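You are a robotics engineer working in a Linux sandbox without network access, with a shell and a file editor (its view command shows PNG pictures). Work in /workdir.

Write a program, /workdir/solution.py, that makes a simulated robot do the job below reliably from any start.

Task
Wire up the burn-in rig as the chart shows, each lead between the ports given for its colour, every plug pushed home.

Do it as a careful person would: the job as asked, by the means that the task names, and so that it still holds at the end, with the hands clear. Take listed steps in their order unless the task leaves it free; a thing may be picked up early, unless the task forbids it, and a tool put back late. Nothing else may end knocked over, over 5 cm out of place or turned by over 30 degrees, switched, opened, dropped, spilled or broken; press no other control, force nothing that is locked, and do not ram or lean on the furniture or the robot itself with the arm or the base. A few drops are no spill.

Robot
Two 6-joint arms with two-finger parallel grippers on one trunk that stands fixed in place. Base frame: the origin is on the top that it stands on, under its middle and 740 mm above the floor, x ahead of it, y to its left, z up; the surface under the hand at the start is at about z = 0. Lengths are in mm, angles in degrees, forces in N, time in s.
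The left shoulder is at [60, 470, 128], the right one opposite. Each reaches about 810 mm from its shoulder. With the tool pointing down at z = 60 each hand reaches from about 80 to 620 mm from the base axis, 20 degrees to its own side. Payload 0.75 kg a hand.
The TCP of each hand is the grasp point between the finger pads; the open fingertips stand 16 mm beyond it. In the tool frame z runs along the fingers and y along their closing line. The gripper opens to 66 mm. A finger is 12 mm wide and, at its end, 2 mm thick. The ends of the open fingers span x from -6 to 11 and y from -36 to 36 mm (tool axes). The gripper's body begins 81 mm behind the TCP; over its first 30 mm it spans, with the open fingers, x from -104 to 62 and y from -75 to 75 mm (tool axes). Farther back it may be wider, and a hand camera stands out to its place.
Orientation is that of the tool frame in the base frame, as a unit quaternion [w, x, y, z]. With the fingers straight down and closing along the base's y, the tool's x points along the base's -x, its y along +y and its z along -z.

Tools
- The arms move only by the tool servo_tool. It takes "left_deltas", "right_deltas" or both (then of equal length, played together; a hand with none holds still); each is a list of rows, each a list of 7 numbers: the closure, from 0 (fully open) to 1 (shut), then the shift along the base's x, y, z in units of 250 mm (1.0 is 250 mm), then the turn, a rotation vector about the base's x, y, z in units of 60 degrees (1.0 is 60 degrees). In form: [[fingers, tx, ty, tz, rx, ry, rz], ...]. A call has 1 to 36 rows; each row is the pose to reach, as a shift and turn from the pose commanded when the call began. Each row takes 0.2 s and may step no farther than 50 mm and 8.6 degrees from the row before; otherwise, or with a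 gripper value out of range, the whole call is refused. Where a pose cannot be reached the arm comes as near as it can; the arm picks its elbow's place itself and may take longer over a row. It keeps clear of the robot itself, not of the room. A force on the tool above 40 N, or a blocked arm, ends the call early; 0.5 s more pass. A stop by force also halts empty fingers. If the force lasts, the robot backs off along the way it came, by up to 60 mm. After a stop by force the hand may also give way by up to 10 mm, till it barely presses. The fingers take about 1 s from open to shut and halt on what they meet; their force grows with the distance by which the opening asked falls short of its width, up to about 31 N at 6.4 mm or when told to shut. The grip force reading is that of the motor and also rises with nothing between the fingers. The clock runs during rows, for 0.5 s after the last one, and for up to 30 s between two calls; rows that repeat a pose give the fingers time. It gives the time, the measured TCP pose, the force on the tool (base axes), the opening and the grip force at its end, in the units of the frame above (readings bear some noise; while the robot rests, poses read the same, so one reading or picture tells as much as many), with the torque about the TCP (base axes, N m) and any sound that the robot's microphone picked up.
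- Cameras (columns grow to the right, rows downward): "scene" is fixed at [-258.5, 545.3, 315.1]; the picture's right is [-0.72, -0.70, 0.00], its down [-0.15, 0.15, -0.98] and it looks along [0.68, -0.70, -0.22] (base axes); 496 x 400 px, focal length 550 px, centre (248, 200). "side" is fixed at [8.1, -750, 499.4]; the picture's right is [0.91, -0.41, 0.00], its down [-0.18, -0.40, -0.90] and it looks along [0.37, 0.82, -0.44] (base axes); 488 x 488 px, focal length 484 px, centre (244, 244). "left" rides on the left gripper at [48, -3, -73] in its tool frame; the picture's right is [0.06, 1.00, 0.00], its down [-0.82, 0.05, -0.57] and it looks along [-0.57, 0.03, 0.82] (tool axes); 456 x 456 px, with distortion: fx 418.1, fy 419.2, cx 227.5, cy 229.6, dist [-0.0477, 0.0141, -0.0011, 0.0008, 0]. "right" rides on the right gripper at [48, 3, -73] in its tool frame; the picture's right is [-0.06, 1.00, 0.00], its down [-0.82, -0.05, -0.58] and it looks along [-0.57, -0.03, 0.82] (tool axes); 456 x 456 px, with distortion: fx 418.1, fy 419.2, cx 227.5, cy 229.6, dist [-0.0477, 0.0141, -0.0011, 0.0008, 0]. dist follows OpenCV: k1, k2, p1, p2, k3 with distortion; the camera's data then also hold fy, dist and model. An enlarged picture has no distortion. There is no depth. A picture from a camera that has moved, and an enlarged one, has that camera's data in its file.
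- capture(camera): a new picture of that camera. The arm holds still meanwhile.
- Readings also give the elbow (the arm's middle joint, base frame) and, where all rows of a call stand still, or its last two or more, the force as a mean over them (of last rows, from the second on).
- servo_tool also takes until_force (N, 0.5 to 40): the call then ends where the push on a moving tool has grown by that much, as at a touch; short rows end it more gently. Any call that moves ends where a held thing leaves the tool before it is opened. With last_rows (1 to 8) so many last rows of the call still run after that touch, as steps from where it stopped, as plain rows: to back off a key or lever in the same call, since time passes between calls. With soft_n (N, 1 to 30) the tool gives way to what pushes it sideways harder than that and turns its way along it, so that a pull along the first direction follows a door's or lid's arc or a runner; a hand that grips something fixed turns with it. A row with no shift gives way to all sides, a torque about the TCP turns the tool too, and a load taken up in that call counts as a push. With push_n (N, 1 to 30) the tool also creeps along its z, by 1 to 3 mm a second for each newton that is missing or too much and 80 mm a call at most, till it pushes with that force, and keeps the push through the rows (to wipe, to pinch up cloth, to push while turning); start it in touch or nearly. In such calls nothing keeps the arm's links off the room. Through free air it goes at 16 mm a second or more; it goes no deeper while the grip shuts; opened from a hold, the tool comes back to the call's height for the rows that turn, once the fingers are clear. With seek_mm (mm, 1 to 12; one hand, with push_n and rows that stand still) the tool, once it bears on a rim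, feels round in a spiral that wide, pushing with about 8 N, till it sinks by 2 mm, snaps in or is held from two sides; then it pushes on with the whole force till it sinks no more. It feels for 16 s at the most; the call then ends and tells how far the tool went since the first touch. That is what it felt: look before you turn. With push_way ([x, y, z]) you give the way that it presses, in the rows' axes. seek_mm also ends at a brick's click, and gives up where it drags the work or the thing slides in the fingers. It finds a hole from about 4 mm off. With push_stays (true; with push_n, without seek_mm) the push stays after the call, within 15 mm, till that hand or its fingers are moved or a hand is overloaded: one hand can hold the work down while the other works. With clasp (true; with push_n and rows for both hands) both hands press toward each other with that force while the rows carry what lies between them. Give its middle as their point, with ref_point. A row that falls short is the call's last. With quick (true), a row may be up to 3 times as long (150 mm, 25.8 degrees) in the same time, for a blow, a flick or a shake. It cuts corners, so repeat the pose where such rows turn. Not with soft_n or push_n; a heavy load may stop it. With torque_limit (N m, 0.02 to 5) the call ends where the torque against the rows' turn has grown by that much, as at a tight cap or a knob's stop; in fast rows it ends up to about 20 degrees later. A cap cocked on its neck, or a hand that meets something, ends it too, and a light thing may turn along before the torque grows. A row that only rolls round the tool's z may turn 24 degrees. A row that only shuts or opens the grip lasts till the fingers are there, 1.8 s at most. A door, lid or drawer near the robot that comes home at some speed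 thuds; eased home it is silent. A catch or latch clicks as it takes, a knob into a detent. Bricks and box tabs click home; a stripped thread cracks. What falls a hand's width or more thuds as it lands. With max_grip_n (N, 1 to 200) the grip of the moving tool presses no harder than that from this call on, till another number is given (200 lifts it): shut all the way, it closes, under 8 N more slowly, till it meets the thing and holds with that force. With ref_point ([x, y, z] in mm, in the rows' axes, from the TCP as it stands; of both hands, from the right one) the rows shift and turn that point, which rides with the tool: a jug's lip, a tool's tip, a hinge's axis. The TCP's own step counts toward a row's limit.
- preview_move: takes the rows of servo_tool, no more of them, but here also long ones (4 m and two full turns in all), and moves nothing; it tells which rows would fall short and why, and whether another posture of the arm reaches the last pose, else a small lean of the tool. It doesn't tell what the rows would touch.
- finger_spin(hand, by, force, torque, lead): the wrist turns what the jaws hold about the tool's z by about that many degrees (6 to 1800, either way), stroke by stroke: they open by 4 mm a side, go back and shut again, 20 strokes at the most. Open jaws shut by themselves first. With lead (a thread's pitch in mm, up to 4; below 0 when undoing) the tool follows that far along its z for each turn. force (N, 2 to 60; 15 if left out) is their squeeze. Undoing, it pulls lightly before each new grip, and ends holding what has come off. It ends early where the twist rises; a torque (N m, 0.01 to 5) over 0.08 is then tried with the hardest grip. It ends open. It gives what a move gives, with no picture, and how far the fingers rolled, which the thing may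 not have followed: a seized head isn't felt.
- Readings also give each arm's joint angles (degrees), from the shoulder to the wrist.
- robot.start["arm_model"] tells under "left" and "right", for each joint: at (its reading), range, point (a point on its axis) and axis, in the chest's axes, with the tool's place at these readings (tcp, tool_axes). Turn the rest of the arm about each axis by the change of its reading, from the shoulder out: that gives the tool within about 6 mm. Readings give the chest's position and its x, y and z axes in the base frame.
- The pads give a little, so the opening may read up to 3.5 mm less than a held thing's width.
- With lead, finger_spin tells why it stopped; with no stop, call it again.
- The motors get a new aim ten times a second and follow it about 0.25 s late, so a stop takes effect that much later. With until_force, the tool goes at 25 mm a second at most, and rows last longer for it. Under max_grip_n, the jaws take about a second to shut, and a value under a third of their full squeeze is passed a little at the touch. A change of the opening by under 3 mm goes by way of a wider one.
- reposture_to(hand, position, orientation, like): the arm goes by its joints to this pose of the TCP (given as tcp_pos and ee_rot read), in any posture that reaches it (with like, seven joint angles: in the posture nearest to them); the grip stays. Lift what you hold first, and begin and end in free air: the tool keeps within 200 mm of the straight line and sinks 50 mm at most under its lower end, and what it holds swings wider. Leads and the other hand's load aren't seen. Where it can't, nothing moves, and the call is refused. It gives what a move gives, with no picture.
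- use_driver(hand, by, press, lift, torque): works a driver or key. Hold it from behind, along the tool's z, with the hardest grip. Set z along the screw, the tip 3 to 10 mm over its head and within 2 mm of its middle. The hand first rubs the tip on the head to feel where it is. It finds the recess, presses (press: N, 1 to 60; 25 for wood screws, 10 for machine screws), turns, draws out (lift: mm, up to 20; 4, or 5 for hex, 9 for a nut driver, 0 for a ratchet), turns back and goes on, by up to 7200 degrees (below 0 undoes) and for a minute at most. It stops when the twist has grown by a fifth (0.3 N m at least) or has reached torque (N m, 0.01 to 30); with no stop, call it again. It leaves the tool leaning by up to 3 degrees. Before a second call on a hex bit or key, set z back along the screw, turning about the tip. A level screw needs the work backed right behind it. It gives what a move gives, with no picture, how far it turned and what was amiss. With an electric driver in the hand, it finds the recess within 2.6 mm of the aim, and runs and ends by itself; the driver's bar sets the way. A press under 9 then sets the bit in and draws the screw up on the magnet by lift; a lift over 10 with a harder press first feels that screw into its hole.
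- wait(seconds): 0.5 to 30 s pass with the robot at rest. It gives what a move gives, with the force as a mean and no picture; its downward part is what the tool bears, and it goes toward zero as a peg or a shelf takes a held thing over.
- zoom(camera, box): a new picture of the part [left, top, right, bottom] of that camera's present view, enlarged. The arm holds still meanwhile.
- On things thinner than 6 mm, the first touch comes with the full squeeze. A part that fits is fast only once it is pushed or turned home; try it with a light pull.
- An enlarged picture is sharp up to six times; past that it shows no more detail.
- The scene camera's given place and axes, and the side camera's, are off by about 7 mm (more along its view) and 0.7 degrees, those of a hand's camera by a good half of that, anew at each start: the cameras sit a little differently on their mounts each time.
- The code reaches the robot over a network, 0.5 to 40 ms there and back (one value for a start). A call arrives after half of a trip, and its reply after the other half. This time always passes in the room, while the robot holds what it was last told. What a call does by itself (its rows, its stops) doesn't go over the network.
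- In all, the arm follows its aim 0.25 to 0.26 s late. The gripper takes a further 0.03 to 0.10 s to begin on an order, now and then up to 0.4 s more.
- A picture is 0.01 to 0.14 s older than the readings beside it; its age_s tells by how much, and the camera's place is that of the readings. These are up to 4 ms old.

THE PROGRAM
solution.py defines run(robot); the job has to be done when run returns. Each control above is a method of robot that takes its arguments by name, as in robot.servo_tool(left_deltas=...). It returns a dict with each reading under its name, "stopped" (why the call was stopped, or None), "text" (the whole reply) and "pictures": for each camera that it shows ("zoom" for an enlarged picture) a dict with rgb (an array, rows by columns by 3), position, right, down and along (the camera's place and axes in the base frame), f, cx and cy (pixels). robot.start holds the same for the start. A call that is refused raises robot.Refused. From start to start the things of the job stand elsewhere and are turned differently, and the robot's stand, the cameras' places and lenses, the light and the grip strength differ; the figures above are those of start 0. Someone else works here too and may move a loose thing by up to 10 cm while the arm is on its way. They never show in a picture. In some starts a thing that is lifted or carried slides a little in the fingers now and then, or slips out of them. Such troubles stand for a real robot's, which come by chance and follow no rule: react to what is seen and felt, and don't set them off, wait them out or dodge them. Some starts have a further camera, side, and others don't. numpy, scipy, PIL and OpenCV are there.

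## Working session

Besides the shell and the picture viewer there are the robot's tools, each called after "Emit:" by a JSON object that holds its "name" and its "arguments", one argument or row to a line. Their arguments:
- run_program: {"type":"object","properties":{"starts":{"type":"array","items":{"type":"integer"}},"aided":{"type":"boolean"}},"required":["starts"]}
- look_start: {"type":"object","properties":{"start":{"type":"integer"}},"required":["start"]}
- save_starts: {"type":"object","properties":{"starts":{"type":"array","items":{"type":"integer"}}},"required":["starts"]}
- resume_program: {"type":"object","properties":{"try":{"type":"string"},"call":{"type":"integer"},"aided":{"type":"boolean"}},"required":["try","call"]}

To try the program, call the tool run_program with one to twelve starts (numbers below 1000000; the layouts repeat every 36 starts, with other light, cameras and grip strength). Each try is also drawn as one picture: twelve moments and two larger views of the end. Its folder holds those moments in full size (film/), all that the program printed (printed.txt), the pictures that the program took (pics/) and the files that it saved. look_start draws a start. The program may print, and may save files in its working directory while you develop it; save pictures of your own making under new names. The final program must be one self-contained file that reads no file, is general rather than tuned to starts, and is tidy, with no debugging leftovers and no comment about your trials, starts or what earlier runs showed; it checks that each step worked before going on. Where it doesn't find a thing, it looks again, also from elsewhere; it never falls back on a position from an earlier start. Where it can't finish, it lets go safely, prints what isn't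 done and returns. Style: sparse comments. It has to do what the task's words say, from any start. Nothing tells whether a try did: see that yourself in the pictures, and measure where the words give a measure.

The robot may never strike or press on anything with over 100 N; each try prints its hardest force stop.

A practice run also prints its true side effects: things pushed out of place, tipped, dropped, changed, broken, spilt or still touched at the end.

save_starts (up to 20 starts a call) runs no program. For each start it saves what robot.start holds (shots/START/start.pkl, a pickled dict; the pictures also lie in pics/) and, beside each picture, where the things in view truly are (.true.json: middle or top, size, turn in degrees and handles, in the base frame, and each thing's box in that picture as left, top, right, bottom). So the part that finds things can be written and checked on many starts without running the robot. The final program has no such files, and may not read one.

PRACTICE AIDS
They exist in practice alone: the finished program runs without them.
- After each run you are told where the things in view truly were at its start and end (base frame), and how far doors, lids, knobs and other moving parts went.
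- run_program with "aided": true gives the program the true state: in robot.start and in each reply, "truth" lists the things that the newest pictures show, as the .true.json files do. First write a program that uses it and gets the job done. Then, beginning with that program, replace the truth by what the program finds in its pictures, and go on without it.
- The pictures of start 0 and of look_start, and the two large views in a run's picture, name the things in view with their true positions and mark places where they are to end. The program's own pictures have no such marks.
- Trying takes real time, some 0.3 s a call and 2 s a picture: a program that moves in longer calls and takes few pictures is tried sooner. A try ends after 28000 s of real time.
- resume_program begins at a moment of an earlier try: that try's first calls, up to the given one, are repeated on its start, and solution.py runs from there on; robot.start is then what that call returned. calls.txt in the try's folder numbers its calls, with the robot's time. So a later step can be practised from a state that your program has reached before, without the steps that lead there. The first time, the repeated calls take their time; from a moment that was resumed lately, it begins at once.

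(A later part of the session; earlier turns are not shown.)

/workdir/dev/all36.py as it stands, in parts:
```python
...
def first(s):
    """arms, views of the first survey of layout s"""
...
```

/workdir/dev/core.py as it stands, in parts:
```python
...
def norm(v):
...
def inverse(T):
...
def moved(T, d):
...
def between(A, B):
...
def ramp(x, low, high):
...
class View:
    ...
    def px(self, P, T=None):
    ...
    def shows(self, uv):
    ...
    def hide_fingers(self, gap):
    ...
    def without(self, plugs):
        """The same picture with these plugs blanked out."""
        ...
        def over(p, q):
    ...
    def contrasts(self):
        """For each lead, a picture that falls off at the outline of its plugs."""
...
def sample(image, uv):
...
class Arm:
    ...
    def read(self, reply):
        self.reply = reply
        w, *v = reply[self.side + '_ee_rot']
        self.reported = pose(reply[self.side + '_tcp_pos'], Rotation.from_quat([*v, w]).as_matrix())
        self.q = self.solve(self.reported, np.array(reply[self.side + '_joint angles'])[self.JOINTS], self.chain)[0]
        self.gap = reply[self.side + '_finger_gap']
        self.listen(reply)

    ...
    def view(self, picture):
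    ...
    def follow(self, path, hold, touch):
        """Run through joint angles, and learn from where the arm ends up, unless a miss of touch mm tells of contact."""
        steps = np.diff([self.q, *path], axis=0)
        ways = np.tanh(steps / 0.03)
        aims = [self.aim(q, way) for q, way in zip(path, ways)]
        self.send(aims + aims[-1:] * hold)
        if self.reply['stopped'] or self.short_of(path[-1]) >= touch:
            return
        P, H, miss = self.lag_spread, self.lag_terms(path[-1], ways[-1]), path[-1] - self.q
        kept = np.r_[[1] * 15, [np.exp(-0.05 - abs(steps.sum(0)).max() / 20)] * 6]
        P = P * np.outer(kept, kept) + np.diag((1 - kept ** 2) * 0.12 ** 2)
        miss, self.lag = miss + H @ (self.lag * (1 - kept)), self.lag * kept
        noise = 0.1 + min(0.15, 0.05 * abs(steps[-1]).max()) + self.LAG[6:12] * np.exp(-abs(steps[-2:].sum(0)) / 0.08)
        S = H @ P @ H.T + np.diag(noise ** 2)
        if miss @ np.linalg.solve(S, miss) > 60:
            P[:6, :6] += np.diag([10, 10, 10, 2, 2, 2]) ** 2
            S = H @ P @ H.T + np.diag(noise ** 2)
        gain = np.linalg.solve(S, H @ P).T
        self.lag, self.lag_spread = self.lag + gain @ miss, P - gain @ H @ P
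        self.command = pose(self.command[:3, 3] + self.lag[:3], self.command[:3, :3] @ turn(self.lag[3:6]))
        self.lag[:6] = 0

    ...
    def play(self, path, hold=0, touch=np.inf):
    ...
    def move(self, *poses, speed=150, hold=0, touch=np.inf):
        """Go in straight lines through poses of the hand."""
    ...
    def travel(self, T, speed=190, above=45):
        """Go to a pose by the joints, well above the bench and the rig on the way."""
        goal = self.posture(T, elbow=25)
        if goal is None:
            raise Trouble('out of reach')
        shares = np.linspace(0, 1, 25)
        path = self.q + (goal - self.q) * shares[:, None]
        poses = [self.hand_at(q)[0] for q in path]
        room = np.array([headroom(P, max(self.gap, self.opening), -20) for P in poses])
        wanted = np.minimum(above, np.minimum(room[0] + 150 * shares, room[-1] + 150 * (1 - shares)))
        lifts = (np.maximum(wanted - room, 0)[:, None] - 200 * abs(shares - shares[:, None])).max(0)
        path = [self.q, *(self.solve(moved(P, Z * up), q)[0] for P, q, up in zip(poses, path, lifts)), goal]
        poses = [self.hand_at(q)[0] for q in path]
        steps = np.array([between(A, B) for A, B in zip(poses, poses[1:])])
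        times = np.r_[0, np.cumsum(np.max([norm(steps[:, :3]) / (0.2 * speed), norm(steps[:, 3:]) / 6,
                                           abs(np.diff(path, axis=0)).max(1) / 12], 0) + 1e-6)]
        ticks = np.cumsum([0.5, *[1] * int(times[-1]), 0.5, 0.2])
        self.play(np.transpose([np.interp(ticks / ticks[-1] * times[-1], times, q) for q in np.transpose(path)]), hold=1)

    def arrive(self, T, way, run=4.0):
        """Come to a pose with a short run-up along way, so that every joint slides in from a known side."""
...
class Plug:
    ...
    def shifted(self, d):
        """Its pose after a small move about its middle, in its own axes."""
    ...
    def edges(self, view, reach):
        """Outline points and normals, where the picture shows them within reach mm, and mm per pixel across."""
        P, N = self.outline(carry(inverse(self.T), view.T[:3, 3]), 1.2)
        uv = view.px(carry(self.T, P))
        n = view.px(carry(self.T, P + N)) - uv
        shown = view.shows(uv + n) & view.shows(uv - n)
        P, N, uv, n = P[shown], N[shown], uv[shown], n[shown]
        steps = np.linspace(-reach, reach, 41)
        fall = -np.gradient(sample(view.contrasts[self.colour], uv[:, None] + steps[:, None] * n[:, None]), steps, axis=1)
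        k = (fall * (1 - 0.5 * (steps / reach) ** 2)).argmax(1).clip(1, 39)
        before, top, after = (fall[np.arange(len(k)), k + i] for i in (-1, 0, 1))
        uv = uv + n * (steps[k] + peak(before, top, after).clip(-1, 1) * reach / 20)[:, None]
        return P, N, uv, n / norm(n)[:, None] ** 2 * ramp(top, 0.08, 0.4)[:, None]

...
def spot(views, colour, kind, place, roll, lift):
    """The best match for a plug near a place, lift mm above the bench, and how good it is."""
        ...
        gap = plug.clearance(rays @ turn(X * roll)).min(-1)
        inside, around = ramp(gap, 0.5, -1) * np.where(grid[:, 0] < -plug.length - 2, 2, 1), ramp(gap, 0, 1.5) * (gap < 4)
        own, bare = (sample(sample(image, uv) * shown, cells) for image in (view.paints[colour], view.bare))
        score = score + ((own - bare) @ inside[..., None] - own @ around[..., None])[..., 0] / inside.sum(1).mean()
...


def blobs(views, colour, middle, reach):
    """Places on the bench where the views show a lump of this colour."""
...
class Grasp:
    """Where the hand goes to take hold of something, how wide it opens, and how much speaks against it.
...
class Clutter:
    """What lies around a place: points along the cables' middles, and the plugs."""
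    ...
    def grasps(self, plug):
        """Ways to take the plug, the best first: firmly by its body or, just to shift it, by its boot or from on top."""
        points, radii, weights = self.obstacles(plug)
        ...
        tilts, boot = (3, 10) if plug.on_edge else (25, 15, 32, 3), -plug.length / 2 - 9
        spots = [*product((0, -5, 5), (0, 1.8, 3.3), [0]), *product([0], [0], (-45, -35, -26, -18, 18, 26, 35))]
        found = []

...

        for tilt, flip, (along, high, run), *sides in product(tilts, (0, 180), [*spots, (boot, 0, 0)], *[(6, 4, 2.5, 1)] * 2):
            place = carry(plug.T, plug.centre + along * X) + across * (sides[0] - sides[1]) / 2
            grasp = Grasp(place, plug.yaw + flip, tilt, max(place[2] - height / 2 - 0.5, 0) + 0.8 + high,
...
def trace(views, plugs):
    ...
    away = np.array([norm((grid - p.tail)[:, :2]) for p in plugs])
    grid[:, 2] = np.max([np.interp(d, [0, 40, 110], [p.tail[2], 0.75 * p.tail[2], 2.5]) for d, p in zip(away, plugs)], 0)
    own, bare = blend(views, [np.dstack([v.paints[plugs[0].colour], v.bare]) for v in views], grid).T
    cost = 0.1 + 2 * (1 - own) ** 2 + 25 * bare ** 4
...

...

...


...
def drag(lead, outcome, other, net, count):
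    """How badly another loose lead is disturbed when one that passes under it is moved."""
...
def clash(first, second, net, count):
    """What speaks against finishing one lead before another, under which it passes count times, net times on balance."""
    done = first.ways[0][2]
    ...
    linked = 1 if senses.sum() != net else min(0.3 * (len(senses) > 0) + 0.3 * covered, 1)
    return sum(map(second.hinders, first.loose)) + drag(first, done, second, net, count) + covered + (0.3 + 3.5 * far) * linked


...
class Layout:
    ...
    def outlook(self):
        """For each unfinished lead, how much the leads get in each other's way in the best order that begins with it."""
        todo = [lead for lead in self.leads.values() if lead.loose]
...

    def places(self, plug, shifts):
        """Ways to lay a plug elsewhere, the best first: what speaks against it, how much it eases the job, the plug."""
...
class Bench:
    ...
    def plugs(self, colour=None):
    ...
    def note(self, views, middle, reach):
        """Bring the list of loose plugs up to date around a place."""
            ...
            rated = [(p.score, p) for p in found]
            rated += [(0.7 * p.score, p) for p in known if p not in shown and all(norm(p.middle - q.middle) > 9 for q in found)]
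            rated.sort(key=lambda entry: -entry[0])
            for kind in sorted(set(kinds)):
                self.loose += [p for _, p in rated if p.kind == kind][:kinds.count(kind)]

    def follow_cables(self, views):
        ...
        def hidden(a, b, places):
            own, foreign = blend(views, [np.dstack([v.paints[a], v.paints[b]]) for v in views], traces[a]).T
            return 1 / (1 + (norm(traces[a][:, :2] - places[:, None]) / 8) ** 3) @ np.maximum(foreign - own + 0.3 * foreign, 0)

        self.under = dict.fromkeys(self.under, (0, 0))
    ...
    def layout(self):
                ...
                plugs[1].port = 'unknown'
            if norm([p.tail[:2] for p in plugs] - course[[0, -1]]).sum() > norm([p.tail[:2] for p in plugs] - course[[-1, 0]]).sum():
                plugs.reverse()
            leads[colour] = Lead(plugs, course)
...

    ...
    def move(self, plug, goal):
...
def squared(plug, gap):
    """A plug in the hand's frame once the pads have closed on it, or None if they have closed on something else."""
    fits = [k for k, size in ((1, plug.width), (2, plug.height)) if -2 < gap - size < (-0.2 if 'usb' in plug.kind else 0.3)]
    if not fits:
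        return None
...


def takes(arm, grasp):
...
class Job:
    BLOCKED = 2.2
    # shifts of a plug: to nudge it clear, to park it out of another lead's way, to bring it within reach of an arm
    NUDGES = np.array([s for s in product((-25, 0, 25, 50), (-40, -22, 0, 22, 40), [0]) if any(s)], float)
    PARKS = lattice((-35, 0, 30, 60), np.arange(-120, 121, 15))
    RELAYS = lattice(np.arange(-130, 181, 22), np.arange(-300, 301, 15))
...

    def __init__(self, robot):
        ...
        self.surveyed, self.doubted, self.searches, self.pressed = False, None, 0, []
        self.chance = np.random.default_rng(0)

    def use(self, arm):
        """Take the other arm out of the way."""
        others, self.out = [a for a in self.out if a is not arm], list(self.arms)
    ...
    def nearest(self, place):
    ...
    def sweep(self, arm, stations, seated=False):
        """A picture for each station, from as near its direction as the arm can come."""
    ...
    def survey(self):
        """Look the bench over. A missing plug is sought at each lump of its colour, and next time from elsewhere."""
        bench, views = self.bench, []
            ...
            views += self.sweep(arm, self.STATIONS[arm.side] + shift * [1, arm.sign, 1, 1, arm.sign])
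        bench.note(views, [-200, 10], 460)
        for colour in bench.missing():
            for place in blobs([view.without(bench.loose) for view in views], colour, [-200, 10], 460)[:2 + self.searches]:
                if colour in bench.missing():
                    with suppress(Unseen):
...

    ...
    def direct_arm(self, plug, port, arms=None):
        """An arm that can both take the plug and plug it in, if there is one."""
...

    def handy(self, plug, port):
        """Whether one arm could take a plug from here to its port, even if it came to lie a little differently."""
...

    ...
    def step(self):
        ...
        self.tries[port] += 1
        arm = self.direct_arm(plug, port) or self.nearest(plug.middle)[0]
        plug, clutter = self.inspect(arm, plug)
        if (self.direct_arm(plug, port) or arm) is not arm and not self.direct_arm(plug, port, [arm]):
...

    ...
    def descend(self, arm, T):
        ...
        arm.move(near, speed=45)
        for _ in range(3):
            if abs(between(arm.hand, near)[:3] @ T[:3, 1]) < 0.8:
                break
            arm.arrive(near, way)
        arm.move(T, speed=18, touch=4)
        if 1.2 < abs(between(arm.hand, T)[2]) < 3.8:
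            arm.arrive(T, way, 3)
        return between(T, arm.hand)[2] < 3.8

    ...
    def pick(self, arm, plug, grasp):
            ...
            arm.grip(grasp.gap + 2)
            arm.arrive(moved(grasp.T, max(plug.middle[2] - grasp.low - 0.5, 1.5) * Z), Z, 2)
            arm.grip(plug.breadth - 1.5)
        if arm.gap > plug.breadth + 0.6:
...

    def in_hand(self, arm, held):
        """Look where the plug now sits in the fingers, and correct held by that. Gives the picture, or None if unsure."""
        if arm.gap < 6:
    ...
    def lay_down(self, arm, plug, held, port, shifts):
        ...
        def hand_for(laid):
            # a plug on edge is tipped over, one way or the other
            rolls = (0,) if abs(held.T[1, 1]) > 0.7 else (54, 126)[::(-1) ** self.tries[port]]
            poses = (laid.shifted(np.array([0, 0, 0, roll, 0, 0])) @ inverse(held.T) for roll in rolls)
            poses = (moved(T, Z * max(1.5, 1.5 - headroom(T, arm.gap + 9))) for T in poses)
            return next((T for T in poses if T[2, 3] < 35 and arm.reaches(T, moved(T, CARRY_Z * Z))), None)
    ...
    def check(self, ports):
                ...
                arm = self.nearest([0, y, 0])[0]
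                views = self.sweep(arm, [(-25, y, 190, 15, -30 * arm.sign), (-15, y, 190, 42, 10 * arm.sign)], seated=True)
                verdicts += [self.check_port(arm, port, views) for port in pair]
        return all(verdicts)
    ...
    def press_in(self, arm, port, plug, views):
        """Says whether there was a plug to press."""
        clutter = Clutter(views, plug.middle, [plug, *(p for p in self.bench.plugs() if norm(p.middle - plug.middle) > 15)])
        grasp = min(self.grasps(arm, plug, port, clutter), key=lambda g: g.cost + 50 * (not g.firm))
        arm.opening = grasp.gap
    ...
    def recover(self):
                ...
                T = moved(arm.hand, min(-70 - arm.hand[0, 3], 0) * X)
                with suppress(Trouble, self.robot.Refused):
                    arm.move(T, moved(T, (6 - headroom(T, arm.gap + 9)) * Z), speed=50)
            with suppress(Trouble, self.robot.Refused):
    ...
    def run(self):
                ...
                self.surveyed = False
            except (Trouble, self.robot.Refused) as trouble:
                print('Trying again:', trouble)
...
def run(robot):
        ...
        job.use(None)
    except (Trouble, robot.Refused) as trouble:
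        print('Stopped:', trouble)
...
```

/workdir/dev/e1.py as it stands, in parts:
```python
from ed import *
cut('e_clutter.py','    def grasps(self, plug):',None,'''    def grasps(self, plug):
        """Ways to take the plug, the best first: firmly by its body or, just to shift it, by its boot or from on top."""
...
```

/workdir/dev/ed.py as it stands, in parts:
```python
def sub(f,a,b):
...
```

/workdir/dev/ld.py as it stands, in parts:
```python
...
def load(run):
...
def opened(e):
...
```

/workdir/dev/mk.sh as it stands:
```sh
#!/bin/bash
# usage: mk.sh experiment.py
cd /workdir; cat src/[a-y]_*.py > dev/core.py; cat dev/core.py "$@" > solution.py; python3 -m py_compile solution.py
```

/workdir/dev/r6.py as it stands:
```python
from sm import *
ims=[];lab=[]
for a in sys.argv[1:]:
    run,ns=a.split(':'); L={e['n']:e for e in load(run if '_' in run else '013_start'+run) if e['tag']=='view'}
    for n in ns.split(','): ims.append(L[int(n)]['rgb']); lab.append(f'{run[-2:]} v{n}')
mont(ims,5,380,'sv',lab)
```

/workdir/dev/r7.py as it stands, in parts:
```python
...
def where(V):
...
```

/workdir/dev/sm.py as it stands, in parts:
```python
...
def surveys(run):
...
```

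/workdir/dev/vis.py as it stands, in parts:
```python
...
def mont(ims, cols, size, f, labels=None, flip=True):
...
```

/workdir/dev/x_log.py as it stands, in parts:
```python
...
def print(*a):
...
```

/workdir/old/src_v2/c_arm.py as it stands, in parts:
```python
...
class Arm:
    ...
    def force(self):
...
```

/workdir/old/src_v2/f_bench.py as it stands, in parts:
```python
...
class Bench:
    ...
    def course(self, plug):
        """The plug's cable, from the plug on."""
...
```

```bash
cd /workdir; mkdir -p old/src_v3; cp src/*.py old/src_v3/; cd dev; cat ed.py; python3 - <<'E'
from ed import *
sub('c_arm', """        self.gap = reply[self.side + '_finger_gap']
""", """        self.gap, self.force = reply[self.side + '_finger_gap'], np.array(reply[self.side + '_ft_force'])
""")
sub('c_arm', '''"""Run through joint angles, and learn from where the arm ends up, unless a miss of touch mm tells of contact."""''',
 '''"""Run through joint angles, and learn from where the arm ends up unless a miss of touch mm means contact."""''')
sub('c_arm', """        ticks = np.cumsum([0.5, *[1] * int(times[-1]), 0.5, 0.2])
        self.play(np.transpose([np.interp(ticks / ticks[-1] * times[-1], times, q) for q in np.transpose(path)]), hold=1)
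""", """        ticks = np.cumsum([0.5, *[1] * int(times[-1]), 0.5, 0.2])
        ticks *= times[-1] / ticks[-1]
        self.play(np.transpose([np.interp(ticks, times, q) for q in np.transpose(path)]), hold=1)
""")
sub('d_plug', """        fall = -np.gradient(sample(view.contrasts[self.colour], uv[:, None] + steps[:, None] * n[:, None]), steps, axis=1)
""", """        profiles = sample(view.contrasts[self.colour], uv[:, None] + steps[:, None] * n[:, None])
        fall = -np.gradient(profiles, steps, axis=1)
""")
sub('d_plug', """        inside, around = ramp(gap, 0.5, -1) * np.where(grid[:, 0] < -plug.length - 2, 2, 1), ramp(gap, 0, 1.5) * (gap < 4)
""", """        inside = ramp(gap, 0.5, -1) * np.where(grid[:, 0] < -plug.length - 2, 2, 1)
        around = ramp(gap, 0, 1.5) * (gap < 4)
""")
sub('e_clutter', '''"""Ways to take the plug, the best first: firmly by its body or, just to shift it, by its boot or from on top."""''',
 '''"""Ways to take the plug, the best first: firmly by its body or, just to shift it, by its boot or its top."""''')
sub('e_clutter', """        for tilt, flip, (along, high, run), *sides in product(tilts, (0, 180), [*spots, (boot, 0, 0)], *[(6, 4, 2.5, 1)] * 2):
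""", """        for tilt, flip, (along, high, run), *sides in product(tilts, (0, 180), spots, *[(6, 4, 2.5, 1)] * 2):
""")
sub('e_clutter', """(-45, -35, -26, -18, 18, 26, 35))]
""", """(-45, -35, -26, -18, 18, 26, 35)),
                 (boot, 0, 0)]
""")
sub('f_bench', """    grid[:, 2] = np.max([np.interp(d, [0, 40, 110], [p.tail[2], 0.75 * p.tail[2], 2.5]) for d, p in zip(away, plugs)], 0)
""", """    heights = [np.interp(d, [0, 40, 110], [p.tail[2], 0.75 * p.tail[2], 2.5]) for d, p in zip(away, plugs)]
    grid[:, 2] = np.max(heights, 0)
""")
sub('f_bench', '''"""What speaks against finishing one lead before another, under which it passes count times, net times on balance."""''',
 '''"""What speaks against finishing a lead before another, which it passes under count times, net on balance."""''')
sub('f_bench', """    return sum(map(second.hinders, first.loose)) + drag(first, done, second, net, count) + covered + (0.3 + 3.5 * far) * linked
""", """    return (sum(map(second.hinders, first.loose)) + drag(first, done, second, net, count) + covered
            + (0.3 + 3.5 * far) * linked)
""")
sub('f_bench', '''"""For each unfinished lead, how much the leads get in each other's way in the best order that begins with it."""''',
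 '''"""For each unfinished lead, how much the leads hinder each other in the best order that begins with it."""''')
sub('f_bench', """            rated += [(0.7 * p.score, p) for p in known if p not in shown and all(norm(p.middle - q.middle) > 9 for q in found)]
""", """            rated += [(0.7 * p.score, p) for p in known
                      if p not in shown and all(norm(p.middle - q.middle) > 9 for q in found)]
""")
sub('f_bench', """            return 1 / (1 + (norm(traces[a][:, :2] - places[:, None]) / 8) ** 3) @ np.maximum(foreign - own + 0.3 * foreign, 0)
""", """            near = 1 / (1 + (norm(traces[a][:, :2] - places[:, None]) / 8) ** 3)
            return near @ np.maximum(1.3 * foreign - own, 0)
""")
sub('f_bench', """            if norm([p.tail[:2] for p in plugs] - course[[0, -1]]).sum() > norm([p.tail[:2] for p in plugs] - course[[-1, 0]]).sum():
""", """            tails = np.array([p.tail[:2] for p in plugs])
            if norm(tails - course[[0, -1]]).sum() > norm(tails - course[[-1, 0]]).sum():
""")
sub('g_job', """    fits = [k for k, size in ((1, plug.width), (2, plug.height)) if -2 < gap - size < (-0.2 if 'usb' in plug.kind else 0.3)]
""", """    slack = -0.2 if 'usb' in plug.kind else 0.3
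    fits = [k for k, size in ((1, plug.width), (2, plug.height)) if -2 < gap - size < slack]
""")
sub('g_job', '''"""Look the bench over. A missing plug is sought at each lump of its colour, and next time from elsewhere."""''', '''"""Look the bench over. A missing plug is sought at each lump of its colour, and next time from elsewhere."""''')
sub('g_job', """            for place in blobs([view.without(bench.loose) for view in views], colour, [-200, 10], 460)[:2 + self.searches]:
""", """            places = blobs([view.without(bench.loose) for view in views], colour, *self.WHOLE)
            for place in places[:2 + self.searches]:
""")
sub('g_job', "bench.note(views, [-200, 10], 460)", "bench.note(views, *self.WHOLE)")
sub('g_job', """    BLOCKED = 2.2
""", """    BLOCKED = 2.2
    # middle and reach of the bench
    WHOLE = (-200, 10), 460
""")
sub('g_job', '''"""Look where the plug now sits in the fingers, and correct held by that. Gives the picture, or None if unsure."""''',
 '''"""Look where the plug sits in the fingers, and correct held by that. Gives the picture, or None if unsure."""''')
sub('g_job', """                views = self.sweep(arm, [(-25, y, 190, 15, -30 * arm.sign), (-15, y, 190, 42, 10 * arm.sign)], seated=True)
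""", """                stations = [(-25, y, 190, 15, -30 * arm.sign), (-15, y, 190, 42, 10 * arm.sign)]
                views = self.sweep(arm, stations, seated=True)
""")
sub('g_job', """        clutter = Clutter(views, plug.middle, [plug, *(p for p in self.bench.plugs() if norm(p.middle - plug.middle) > 15)])
""", """        others = [p for p in self.bench.plugs() if norm(p.middle - plug.middle) > 15]
        clutter = Clutter(views, plug.middle, [plug, *others])
""")
sub('g_job', """        if 1.2 < abs(between(arm.hand, T)[2]) < 3.8:
            arm.arrive(T, way, 3)
""", """        high = between(T, arm.hand)[2]
        if abs(high) > 1.2 and (high < 3.8 or arm.force[2] < 3):
            arm.arrive(T, way, 3)
""")
sub('g_job', """            arm.arrive(moved(grasp.T, max(plug.middle[2] - grasp.low - 0.5, 1.5) * Z), Z, 2)
""", """            for _ in range(3):
                if abs(arm.arrive(moved(grasp.T, max(plug.middle[2] - grasp.low - 0.5, 1.5) * Z), Z, 2)[2]) < 0.7:
                    break
""")
sub('g_job', """        arm = self.direct_arm(plug, port) or self.nearest(plug.middle)[0]
""", """        arm = self.direct_arm(plug, port) or self.fetching_arm(plug)
""")
sub('g_job', """    def handy(self, plug, port):""", """    def fetching_arm(self, plug):
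        \"\"\"The nearest arm that can take the plug at all.\"\"\"
        arms = self.nearest(plug.middle)
        return next((arm for flip, arm, tilt in product((0, 180), arms, (25, 32, 15, 3))
                     if takes(arm, Grasp(plug.middle, plug.yaw + flip, tilt))), arms[0])

    def handy(self, plug, port):""")
sub('g_job', """            # a plug on edge is tipped over, one way or the other
            rolls = (0,) if abs(held.T[1, 1]) > 0.7 else (54, 126)[::(-1) ** self.tries[port]]
            poses = (laid.shifted(np.array([0, 0, 0, roll, 0, 0])) @ inverse(held.T) for roll in rolls)
""", """            # a plug on edge is tipped over, one way or the other
            rolls = (0,) if abs(held.T[1, 1]) > 0.7 else (54, 126)[::(-1) ** self.tries[port]]
            poses = (laid.shifted(np.array([0, 0, 0, roll, 0, 0])) @ inverse(held.T) for roll in rolls)
""")
E
./mk.sh; sed -n 1,60p s5.py; cat sm.py | head -60
```

```text
def sub(f,a,b):
    f='/workdir/src/'+f; s=open(f).read(); assert s.count(a)==1,(f,s.count(a),a); open(f,'w').write(s.replace(a,b))
def cut(f,a,b,new):
    f='/workdir/src/'+f; s=open(f).read(); i=s.index(a); j=s.index(b,i) if b else len(s); open(f,'w').write(s[:i]+new+s[j:])
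from sm import *
from multiprocessing import Pool
R=pickle.load(open('bench36.pkl','rb'))
def px(P): return np.c_[390+P[:,1],-P[:,0]].astype(np.int32)
def draw(B):
    im=np.full((380,780,3),128,np.uint8)
    for o,cc in B.courses.items(): cv2.polylines(im,[px(cc)],False,RGB[o],2,cv2.LINE_AA)
    for p in B.plugs(): cv2.polylines(im,[px(np.array([p.spine[0],p.spine[-1]]))],False,RGB[p.colour],11)
    return im[::-1]
def one(s):
    arms,B=R[s]; B.loose=[p.at(p.T) for p in B.loose]; J=Job.__new__(Job); J.arms,J.bench,J.tries=arms,B,dict.fromkeys(PORTS,0); seq=[]; t=time.time(); ims=[draw(B)]
    seq.append('%.1f:'%min(B.layout().outlook.values()))
    for a in arms: a.travel=a.move=lambda *a,**k:None; a.gap=12
    J.let_go=lambda a:None
    while B.loose and len(seq)<32:
        plug,port,shifts=J.plan(); J.tries[port]+=1; arm=J.direct_arm(plug,port); L=B.layout(); lead=L.leads[plug.colour]
        h=sum(o.hinders(plug) for o in L.others(lead))
        if arm and shifts is None: st=lead.after(plug,seated_in(port)).strain; B.move(plug,seated_in(port)); w=plug.colour[:3]+('!%.1f'%st)*bool(st>.6)
        else:
            arm=arm or J.nearest(plug.middle)[0]; g=next((g for g in (Grasp(plug.middle,plug.yaw,t) for t in (25,15,32,3)) if takes(arm,g)),None)
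            if g is None: seq.append('NOGRASP'); break
            J.lay_down(arm,plug,as_held(plug,g),port,J.RELAYS if shifts is None else shifts)
            new=B.layout().leads[plug.colour].plugs[lead.plugs.index(plug)]; ims.append(draw(B))
            w=f"{'P' if shifts is J.PARKS else 'R'}-{plug.colour[:3]}({new.middle[0]:.0f},{new.middle[1]:.0f},{new.yaw:.0f})"
        dr=sum(drag(lead,B.layout().leads[plug.colour],o,*L.under[lead.colour,o.colour]) for o in L.others(lead) if o.loose)
        seq.append(w+('[h%.1f]'%h)*bool(h>.6)+('[d%.1f]'%dr)*bool(dr>.5))
    links=[a[:3]+b[:3] for a,b in combinations(COLOURS,2) if B.under[a,b][0] and B.under[b,a][0]]
    print(s,*seq,'|',*links,f'{time.time()-t:.0f}s',flush=True); return ims
if __name__=='__main__':
    ims=sum(Pool(2).map(one,list(map(int,sys.argv[1:])),1),[]); mont(ims[:30],5,(390,190),'sv',['']*30)
"""sm.py RUN [n...]: mosaics of the surveys"""
from q4 import *
def surveys(run):
    A=load(run); L={e['n']:e for e in A if e['tag']=='view'}
    return L,{e['n']:e for e in A if e['tag']=='survey'},A
def bench_of(e):
    B=Bench(); B.loose=[Plug(*p) for p in e['loose']]; B.seated={k:seated_in(k) for k in e['seated']}; B.courses=dict(e['courses']); B.under=e.get('under',B.under); return B
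def pic(L,e,over=True):
    im=np.ascontiguousarray(mosaic([opened(L[n]) for n in e['views']],4))
    if over:
        for p in bench_of(e).loose: cv2.polylines(im,[cv2.convexHull(at(p.skin))],True,(255,0,255),1)
    return im[70:,110:-90][::-1,::-1]
if __name__=='__main__':
    ims=[];lab=[]
    for a in sys.argv[1:]:
        run,*ns=a.split(':'); L,S_,_=surveys(run)
        for n in (map(int,ns[0].split(',')) if ns else S_):
            ims.append(pic(L,S_[n])); lab.append(f'{run[9:]} v{n}')
    mont(ims,3,(630,342),'sv',lab)Traceback (most recent call last):
  File "<stdin>", line 2, in <module>
  File "/workdir/dev/ed.py", line 2, in sub
    f='/workdir/src/'+f; s=open(f).read(); assert s.count(a)==1,(f,s.count(a),a); open(f,'w').write(s.replace(a,b))
                           ~~~~^^^
FileNotFoundError: [Errno 2] No such file or directory: '/workdir/src/c_arm'
```

```bash
cd /workdir/dev; sed -i "s#f='/workdir/src/'+f;#f='/workdir/src/'+f.replace('.py','')+'.py';#" ed.py; python3 - <<'E'
from ed import *
sub('c_arm', """        self.gap = reply[self.side + '_finger_gap']
""", """        self.gap, self.force = reply[self.side + '_finger_gap'], np.array(reply[self.side + '_ft_force'])
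""")
sub('c_arm', '''"""Run through joint angles, and learn from where the arm ends up, unless a miss of touch mm tells of contact."""''',
 '''"""Run through joint angles, and learn from where the arm ends up unless a miss of touch mm means contact."""''')
sub('c_arm', """        ticks = np.cumsum([0.5, *[1] * int(times[-1]), 0.5, 0.2])
        self.play(np.transpose([np.interp(ticks / ticks[-1] * times[-1], times, q) for q in np.transpose(path)]), hold=1)
""", """        ticks = np.cumsum([0.5, *[1] * int(times[-1]), 0.5, 0.2])
        ticks *= times[-1] / ticks[-1]
        self.play(np.transpose([np.interp(ticks, times, q) for q in np.transpose(path)]), hold=1)
""")
sub('d_plug', """        fall = -np.gradient(sample(view.contrasts[self.colour], uv[:, None] + steps[:, None] * n[:, None]), steps, axis=1)
""", """        profiles = sample(view.contrasts[self.colour], uv[:, None] + steps[:, None] * n[:, None])
        fall = -np.gradient(profiles, steps, axis=1)
""")
sub('d_plug', """        inside, around = ramp(gap, 0.5, -1) * np.where(grid[:, 0] < -plug.length - 2, 2, 1), ramp(gap, 0, 1.5) * (gap < 4)
""", """        inside = ramp(gap, 0.5, -1) * np.where(grid[:, 0] < -plug.length - 2, 2, 1)
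        around = ramp(gap, 0, 1.5) * (gap < 4)
""")
sub('e_clutter', '''"""Ways to take the plug, the best first: firmly by its body or, just to shift it, by its boot or from on top."""''',
 '''"""Ways to take the plug, the best first: firmly by its body or, just to shift it, by its boot or its top."""''')
sub('e_clutter', """        for tilt, flip, (along, high, run), *sides in product(tilts, (0, 180), [*spots, (boot, 0, 0)], *[(6, 4, 2.5, 1)] * 2):
""", """        for tilt, flip, (along, high, run), *sides in product(tilts, (0, 180), spots, *[(6, 4, 2.5, 1)] * 2):
""")
sub('e_clutter', """(-45, -35, -26, -18, 18, 26, 35))]
""", """(-45, -35, -26, -18, 18, 26, 35)),
                 (boot, 0, 0)]
""")
sub('f_bench', """    grid[:, 2] = np.max([np.interp(d, [0, 40, 110], [p.tail[2], 0.75 * p.tail[2], 2.5]) for d, p in zip(away, plugs)], 0)
""", """    heights = [np.interp(d, [0, 40, 110], [p.tail[2], 0.75 * p.tail[2], 2.5]) for d, p in zip(away, plugs)]
    grid[:, 2] = np.max(heights, 0)
""")
sub('f_bench', '''"""What speaks against finishing one lead before another, under which it passes count times, net times on balance."""''',
 '''"""What speaks against finishing a lead before another, which it passes under count times, net on balance."""''')
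sub('f_bench', """    return sum(map(second.hinders, first.loose)) + drag(first, done, second, net, count) + covered + (0.3 + 3.5 * far) * linked
""", """    return (sum(map(second.hinders, first.loose)) + drag(first, done, second, net, count) + covered
            + (0.3 + 3.5 * far) * linked)
""")
sub('f_bench', '''"""For each unfinished lead, how much the leads get in each other's way in the best order that begins with it."""''',
 '''"""For each unfinished lead, how much the leads hinder each other in the best order that begins with it."""''')
sub('f_bench', """            rated += [(0.7 * p.score, p) for p in known if p not in shown and all(norm(p.middle - q.middle) > 9 for q in found)]
""", """            rated += [(0.7 * p.score, p) for p in known
                      if p not in shown and all(norm(p.middle - q.middle) > 9 for q in found)]
""")
sub('f_bench', """            return 1 / (1 + (norm(traces[a][:, :2] - places[:, None]) / 8) ** 3) @ np.maximum(foreign - own + 0.3 * foreign, 0)
""", """            near = 1 / (1 + (norm(traces[a][:, :2] - places[:, None]) / 8) ** 3)
            return near @ np.maximum(1.3 * foreign - own, 0)
""")
sub('f_bench', """            if norm([p.tail[:2] for p in plugs] - course[[0, -1]]).sum() > norm([p.tail[:2] for p in plugs] - course[[-1, 0]]).sum():
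""", """            tails = np.array([p.tail[:2] for p in plugs])
            if norm(tails - course[[0, -1]]).sum() > norm(tails - course[[-1, 0]]).sum():
""")
sub('g_job', """    fits = [k for k, size in ((1, plug.width), (2, plug.height)) if -2 < gap - size < (-0.2 if 'usb' in plug.kind else 0.3)]
""", """    slack = -0.2 if 'usb' in plug.kind else 0.3
    fits = [k for k, size in ((1, plug.width), (2, plug.height)) if -2 < gap - size < slack]
""")
sub('g_job', """            for place in blobs([view.without(bench.loose) for view in views], colour, [-200, 10], 460)[:2 + self.searches]:
""", """            places = blobs([view.without(bench.loose) for view in views], colour, *self.WHOLE)
            for place in places[:2 + self.searches]:
""")
sub('g_job', "bench.note(views, [-200, 10], 460)", "bench.note(views, *self.WHOLE)")
sub('g_job', """    BLOCKED = 2.2
""", """    BLOCKED = 2.2
    # middle and reach of the bench
    WHOLE = (-200, 10), 460
""")
sub('g_job', '''"""Look where the plug now sits in the fingers, and correct held by that. Gives the picture, or None if unsure."""''',
 '''"""Look where the plug sits in the fingers, and correct held by that. Gives the picture, or None if unsure."""''')
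sub('g_job', """                views = self.sweep(arm, [(-25, y, 190, 15, -30 * arm.sign), (-15, y, 190, 42, 10 * arm.sign)], seated=True)
""", """                stations = [(-25, y, 190, 15, -30 * arm.sign), (-15, y, 190, 42, 10 * arm.sign)]
                views = self.sweep(arm, stations, seated=True)
""")
sub('g_job', """        clutter = Clutter(views, plug.middle, [plug, *(p for p in self.bench.plugs() if norm(p.middle - plug.middle) > 15)])
""", """        others = [p for p in self.bench.plugs() if norm(p.middle - plug.middle) > 15]
        clutter = Clutter(views, plug.middle, [plug, *others])
""")
sub('g_job', """        if 1.2 < abs(between(arm.hand, T)[2]) < 3.8:
            arm.arrive(T, way, 3)
""", """        high = between(T, arm.hand)[2]
        if abs(high) > 1.2 and (high < 3.8 or arm.force[2] < 3):
            arm.arrive(T, way, 3)
""")
sub('g_job', """            arm.arrive(moved(grasp.T, max(plug.middle[2] - grasp.low - 0.5, 1.5) * Z), Z, 2)
""", """            for _ in range(3):
                if abs(arm.arrive(moved(grasp.T, max(plug.middle[2] - grasp.low - 0.5, 1.5) * Z), Z, 2)[2]) < 0.7:
                    break
""")
sub('g_job', """        arm = self.direct_arm(plug, port) or self.nearest(plug.middle)[0]
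""", """        arm = self.direct_arm(plug, port) or self.fetching_arm(plug)
""")
sub('g_job', """    def handy(self, plug, port):""", """    def fetching_arm(self, plug):
        \"\"\"The nearest arm that can take the plug at all.\"\"\"
        arms = self.nearest(plug.middle)
        return next((arm for flip, arm, tilt in product((0, 180), arms, (25, 32, 15, 3))
                     if takes(arm, Grasp(plug.middle, plug.yaw + flip, tilt))), arms[0])

    def handy(self, plug, port):""")
sub('g_job', """        self.chance = np.random.default_rng(0)
""", """        self.chance = np.random.default_rng(0)
        # a fit that has too little to go on ends in one of the last three
        self.faults = Trouble, robot.Refused, ValueError, LookupError, cv2.error
""")
sub('g_job', """                with suppress(Trouble, self.robot.Refused):
                    arm.move(T,""", """                with suppress(*self.faults):
                    arm.move(T,""")
sub('g_job', """            with suppress(Trouble, self.robot.Refused):
""", """            with suppress(*self.faults):
""")
sub('g_job', "except (Trouble, self.robot.Refused) as trouble:", "except self.faults as trouble:")
sub('g_job', "except (Trouble, robot.Refused) as trouble:", "except job.faults as trouble:")
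E
./mk.sh x_log.py 2>&1 | tail -1; ./mk.sh dev/x_log.py;  awk 'length>120{print FILENAME":"FNR": "length}' ../src/*.py; python3 s5.py 1 7
```

```text
cat: x_log.py: No such file or directory
7 3.4: P-yel(-106,168,7)[h1.1][d0.7] bla bla red red blu blu whi whi gre!0.8 gre[h1.2] yel!1.1 yel | 18s
1 6.0: P-yel(-68,219,18) bla bla P-gre(-114,50,2) R-red(-49,51,5) red red whi whi[h1.1] blu blu gre gre R-yel(-64,94,5) yel yel | blayel 42s
```

```bash
cd /workdir/dev; python3 r6.py 022_start4:0,1,2,3,4,5,6,7,8,9; cat q4.py | head -50; cat vis.py; python3 -c "
import json;d=json.load(open('/workdir/shots/0/pics/000_scene.true.json'));
for t in (d if isinstance(d,list) else d.get('things',d)): print(t)" 2>&1 | cut -c1-250 | head -40
```

```text
from q3 import *
def at(p): return np.rint(np.asarray(p)[...,1::-1]+[440,430]).astype(np.int32)
def overlay(im,B):
    im=np.ascontiguousarray(im)
    for c,p in B.courses.items():
        for q in at(p): cv2.circle(im,tuple(q),3,RGB[c],1)
    for p in B.plugs(): cv2.polylines(im,[cv2.convexHull(at(p.skin))],True,(255,0,255),1)
    return im
if __name__=='__main__':
  ims=[]
  for s in S:
    arms,V=surveyed(s); B=Bench(); J=Job.__new__(Job); J.arms=arms; t=time.time(); B.note(V,[-200,10],460); t1=time.time(); B.follow_cables(V); t2=time.time()
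    im=overlay(mosaic(V),B)
    L=[int(norm(np.diff(B.courses[c],axis=0)).sum()) for c in B.courses]; ab=B.above; seq=[]; mis=B.missing()
    while B.loose:
        p,port=B.next_move(lambda *m: J.direct_arm(*m) is not None, dict.fromkeys(PORTS,0)); cr=B.crowding(p,p); B.take(p); B.put(p.at(socket(port)),port); seq.append(f'{p.colour[:3]}{PORTS[port][1]:.0f}'+(f'({cr:.1f})' if cr>.5 else ''))
    for c,p in B.courses.items(): cv2.polylines(im,[at(p)],False,RGB[c],1,cv2.LINE_AA)
    print(s,mis,L,ab,f'{t1-t:.1f} {t2-t1:.1f} {time.time()-t2:.1f}\n    ',*seq)
    ims.append(im)
  mont(ims,3,(660,330),'sv',S)
import numpy as np, cv2
def mont(ims, cols, size, f, labels=None, flip=True):
    T=[]
    for i,im in enumerate(ims):
        if im.ndim==2: im=np.dstack([im]*3)
        im=np.clip(im,0,255).astype(np.uint8)
        if flip: im=im[::-1,::-1]
        im=np.ascontiguousarray(im[:,:,::-1])
        if size:
            sz=size if isinstance(size,tuple) else (size,size)
            im=cv2.resize(im,sz,interpolation=cv2.INTER_AREA if sz[1]<im.shape[0] else cv2.INTER_CUBIC)
        cv2.putText(im,str(labels[i] if labels is not None else i),(2,12),0,0.45,(0,255,255),1);T.append(im)
    while len(T)%cols: T.append(T[0]*0)
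    cv2.imwrite('/workdir/v/'+f+'.png',np.vstack([np.hstack(T[i:i+cols]) for i in range(0,len(T),cols)]))
{'name': 'black lead', 'centre': [270.0, 74.0, 2.0], 'corners': [[193.0, 74.0, 2.0], [199.0, 43.0, 2.0], [365.0, 73.0, 6.0], [354.0, 118.0, 6.0]], 'top_z': 6.0, 'box': [143, 286, 261, 327]}
{'name': 'black plug', 'centre': [379.0, 124.0, 6.0], 'size': [12.0, 11.0, 38.0], 'yaw': -76.0, 'tilt': 90, 'foot_top_z': [0.0, 11.0], 'box': [118, 289, 143, 300]}
{'name': 'black plug', 'centre': [390.0, 79.0, 6.0], 'size': [12.0, 11.0, 38.0], 'yaw': -76.0, 'tilt': 90, 'foot_top_z': [0.0, 11.0], 'box': [139, 279, 164, 290]}
{'name': 'red lead', 'centre': [244.0, -205.0, 2.0], 'corners': [[166.0, -225.0, 2.0], [182.0, -252.0, 2.0], [340.0, -183.0, 5.0], [316.0, -143.0, 5.0]], 'top_z': 5.0, 'box': [283, 253, 391, 275]}
{'name': 'red plug', 'centre': [340.0, -131.0, 5.0], 'size': [17.0, 10.0, 39.0], 'yaw': -64.0, 'tilt': 90, 'foot_top_z': [0.0, 10.0], 'box': [255, 255, 284, 265]}
{'name': 'red plug', 'centre': [361.0, -172.0, 5.0], 'size': [13.0, 9.0, 32.0], 'yaw': -64.0, 'tilt': 90, 'foot_top_z': [0.0, 9.0], 'box': [265, 249, 288, 256]}
{'name': 'yellow lead', 'centre': [280.0, 270.0, 2.0], 'corners': [[211.0, 296.0, 2.0], [344.0, 197.0, 5.0], [367.0, 237.0, 5.0], [235.0, 327.0, 2.0]], 'top_z': 5.0, 'box': [34, 316, 98, 396]}
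{'name': 'yellow plug', 'centre': [389.0, 222.0, 5.0], 'size': [17.0, 10.0, 39.0], 'yaw': -125.0, 'tilt': 90, 'foot_top_z': [0.0, 10.0], 'box': [53, 305, 69, 322]}
{'name': 'yellow plug', 'centre': [363.0, 184.0, 5.0], 'size': [13.0, 9.0, 32.0], 'yaw': -125.0, 'tilt': 90, 'foot_top_z': [0.0, 9.0], 'box': [92, 304, 103, 318]}
{'name': 'blue lead', 'centre': [238.0, -278.0, 2.0], 'corners': [[162.0, -281.0, 2.0], [172.0, -315.0, 2.0], [336.0, -273.0, 5.0], [319.0, -230.0, 5.0]], 'top_z': 5.0, 'box': [313, 243, 411, 267]}
{'name': 'blue plug', 'centre': [345.0, -222.0, 5.0], 'size': [17.0, 10.0, 39.0], 'yaw': -74.0, 'tilt': 90, 'foot_top_z': [0.0, 10.0], 'box': [287, 244, 313, 253]}
{'name': 'blue plug', 'centre': [358.0, -266.0, 5.0], 'size': [13.0, 9.0, 32.0], 'yaw': -74.0, 'tilt': 90, 'foot_top_z': [0.0, 9.0], 'box': [299, 239, 320, 246]}
{'name': 'green lead', 'centre': [276.0, -64.0, 2.0], 'corners': [[202.0, -76.0, 2.0], [217.0, -109.0, 2.0], [370.0, -49.0, 5.0], [352.0, -6.0, 5.0]], 'top_z': 5.0, 'box': [209, 266, 320, 294]}
{'name': 'green plug', 'centre': [377.0, 5.0, 5.0], 'size': [11.0, 10.0, 41.0], 'yaw': -67.0, 'tilt': 90, 'foot_top_z': [0.0, 10.0], 'box': [181, 270, 210, 279]}
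{'name': 'green plug', 'centre': [395.0, -38.0, 5.0], 'size': [11.0, 10.0, 41.0], 'yaw': -67.0, 'tilt': 90, 'foot_top_z': [0.0, 10.0], 'box': [194, 262, 221, 270]}
{'name': 'white lead', 'centre': [311.0, -340.0, 2.0], 'corners': [[233.0, -328.0, 2.0], [234.0, -365.0, 2.0], [408.0, -352.0, 5.0], [403.0, -306.0, 5.0]], 'top_z': 5.0, 'box': [302, 228, 393, 251]}
```

View /workdir/v/sv.png

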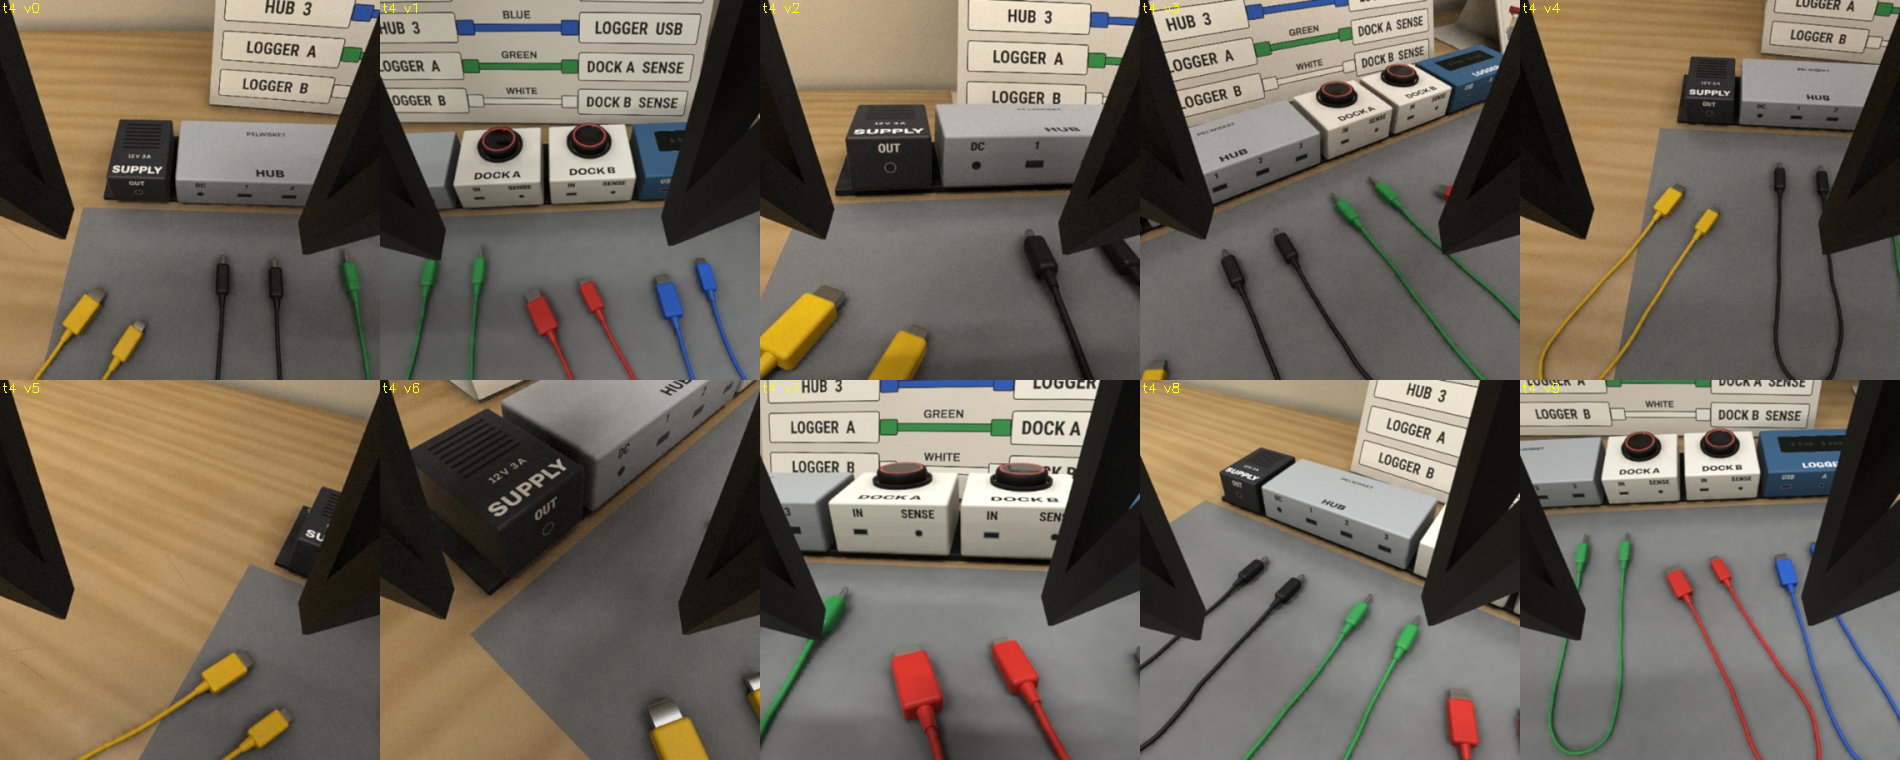

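```bash
cd /workdir/dev; ./mk.sh dev/x_log.py; grep -n "def opened" -A12 q*.py sv.py | head -30; cat > c1.py <<'E'
from sm import *
from scipy.optimize import minimize
def plane(x0,lean,step=1.):
    u,v=np.meshgrid(np.arange(220,-220,-step),np.arange(340,-10,-step))
    return np.dstack([x0+v*np.sin(np.radians(lean)),u,v*np.cos(np.radians(lean))])
def rect(V,P):
    out=[]
    for v in V:
        uv=v.px(P); e=v.T[:3,3]
        t=(70-e[0])/(P[...,0]-e[0]); z=e[2]+t*(P[...,2]-e[2])
        ok=v.shows(uv)&(z>62)
        out.append((sample(v.rgb,uv),ok))
    return out
if __name__=='__main__':
  ims=[]
  for run in sys.argv[1:]:
    L,S_,A=surveys(run); V=[opened(L[n]) for n in range(7,60)]
    V=[v for v,n in zip(V,range(7,60)) if L[n]['gap']>60]
    for v in V: v.hide_fingers(66)
    V=sorted(V,key=lambda v:-rect([v],plane(130,20,4))[0][1].sum())[:10]
    def cost(p):
        R=rect(V,plane(*p,2)); G=np.array([cv2.GaussianBlur(np.log(r.mean(2)+5),(0,0),1)-cv2.GaussianBlur(np.log(r.mean(2)+5),(0,0),5) for r,_ in R]); W=np.array([cv2.erode(o.astype(np.uint8),np.ones((13,13))) for _,o in R])*1.
        W[:,:,:25]=0; W[:,:,-25:]=0
        W*=W.sum(0)>1
        m=(G*W).sum(0)/np.maximum(W.sum(0),1); return ((G-m)**2*W).sum()/(G**2*W).sum()
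    b=min(((cost((x,l)),x,l) for x in range(100,171,10) for l in range(5,36,5)))
    r=minimize(cost,b[1:],method='Nelder-Mead',options=dict(xatol=.1,fatol=1e-3)); print(run,r.x,r.fun)
    R=rect(V,plane(*r.x,.5)); ims.append((sum(r*o[...,None] for r,o in R)/np.maximum(sum(o*1. for _,o in R),1)[...,None])[::-1,::-1])
  mont(ims,2,None,'sv')
E
python3 c1.py 022_start4 022_start18
```

```text
022_start4 [141.46  12.85] 0.12312626185875006
022_start18 [111.07  19.98] 0.03198684953647315
```

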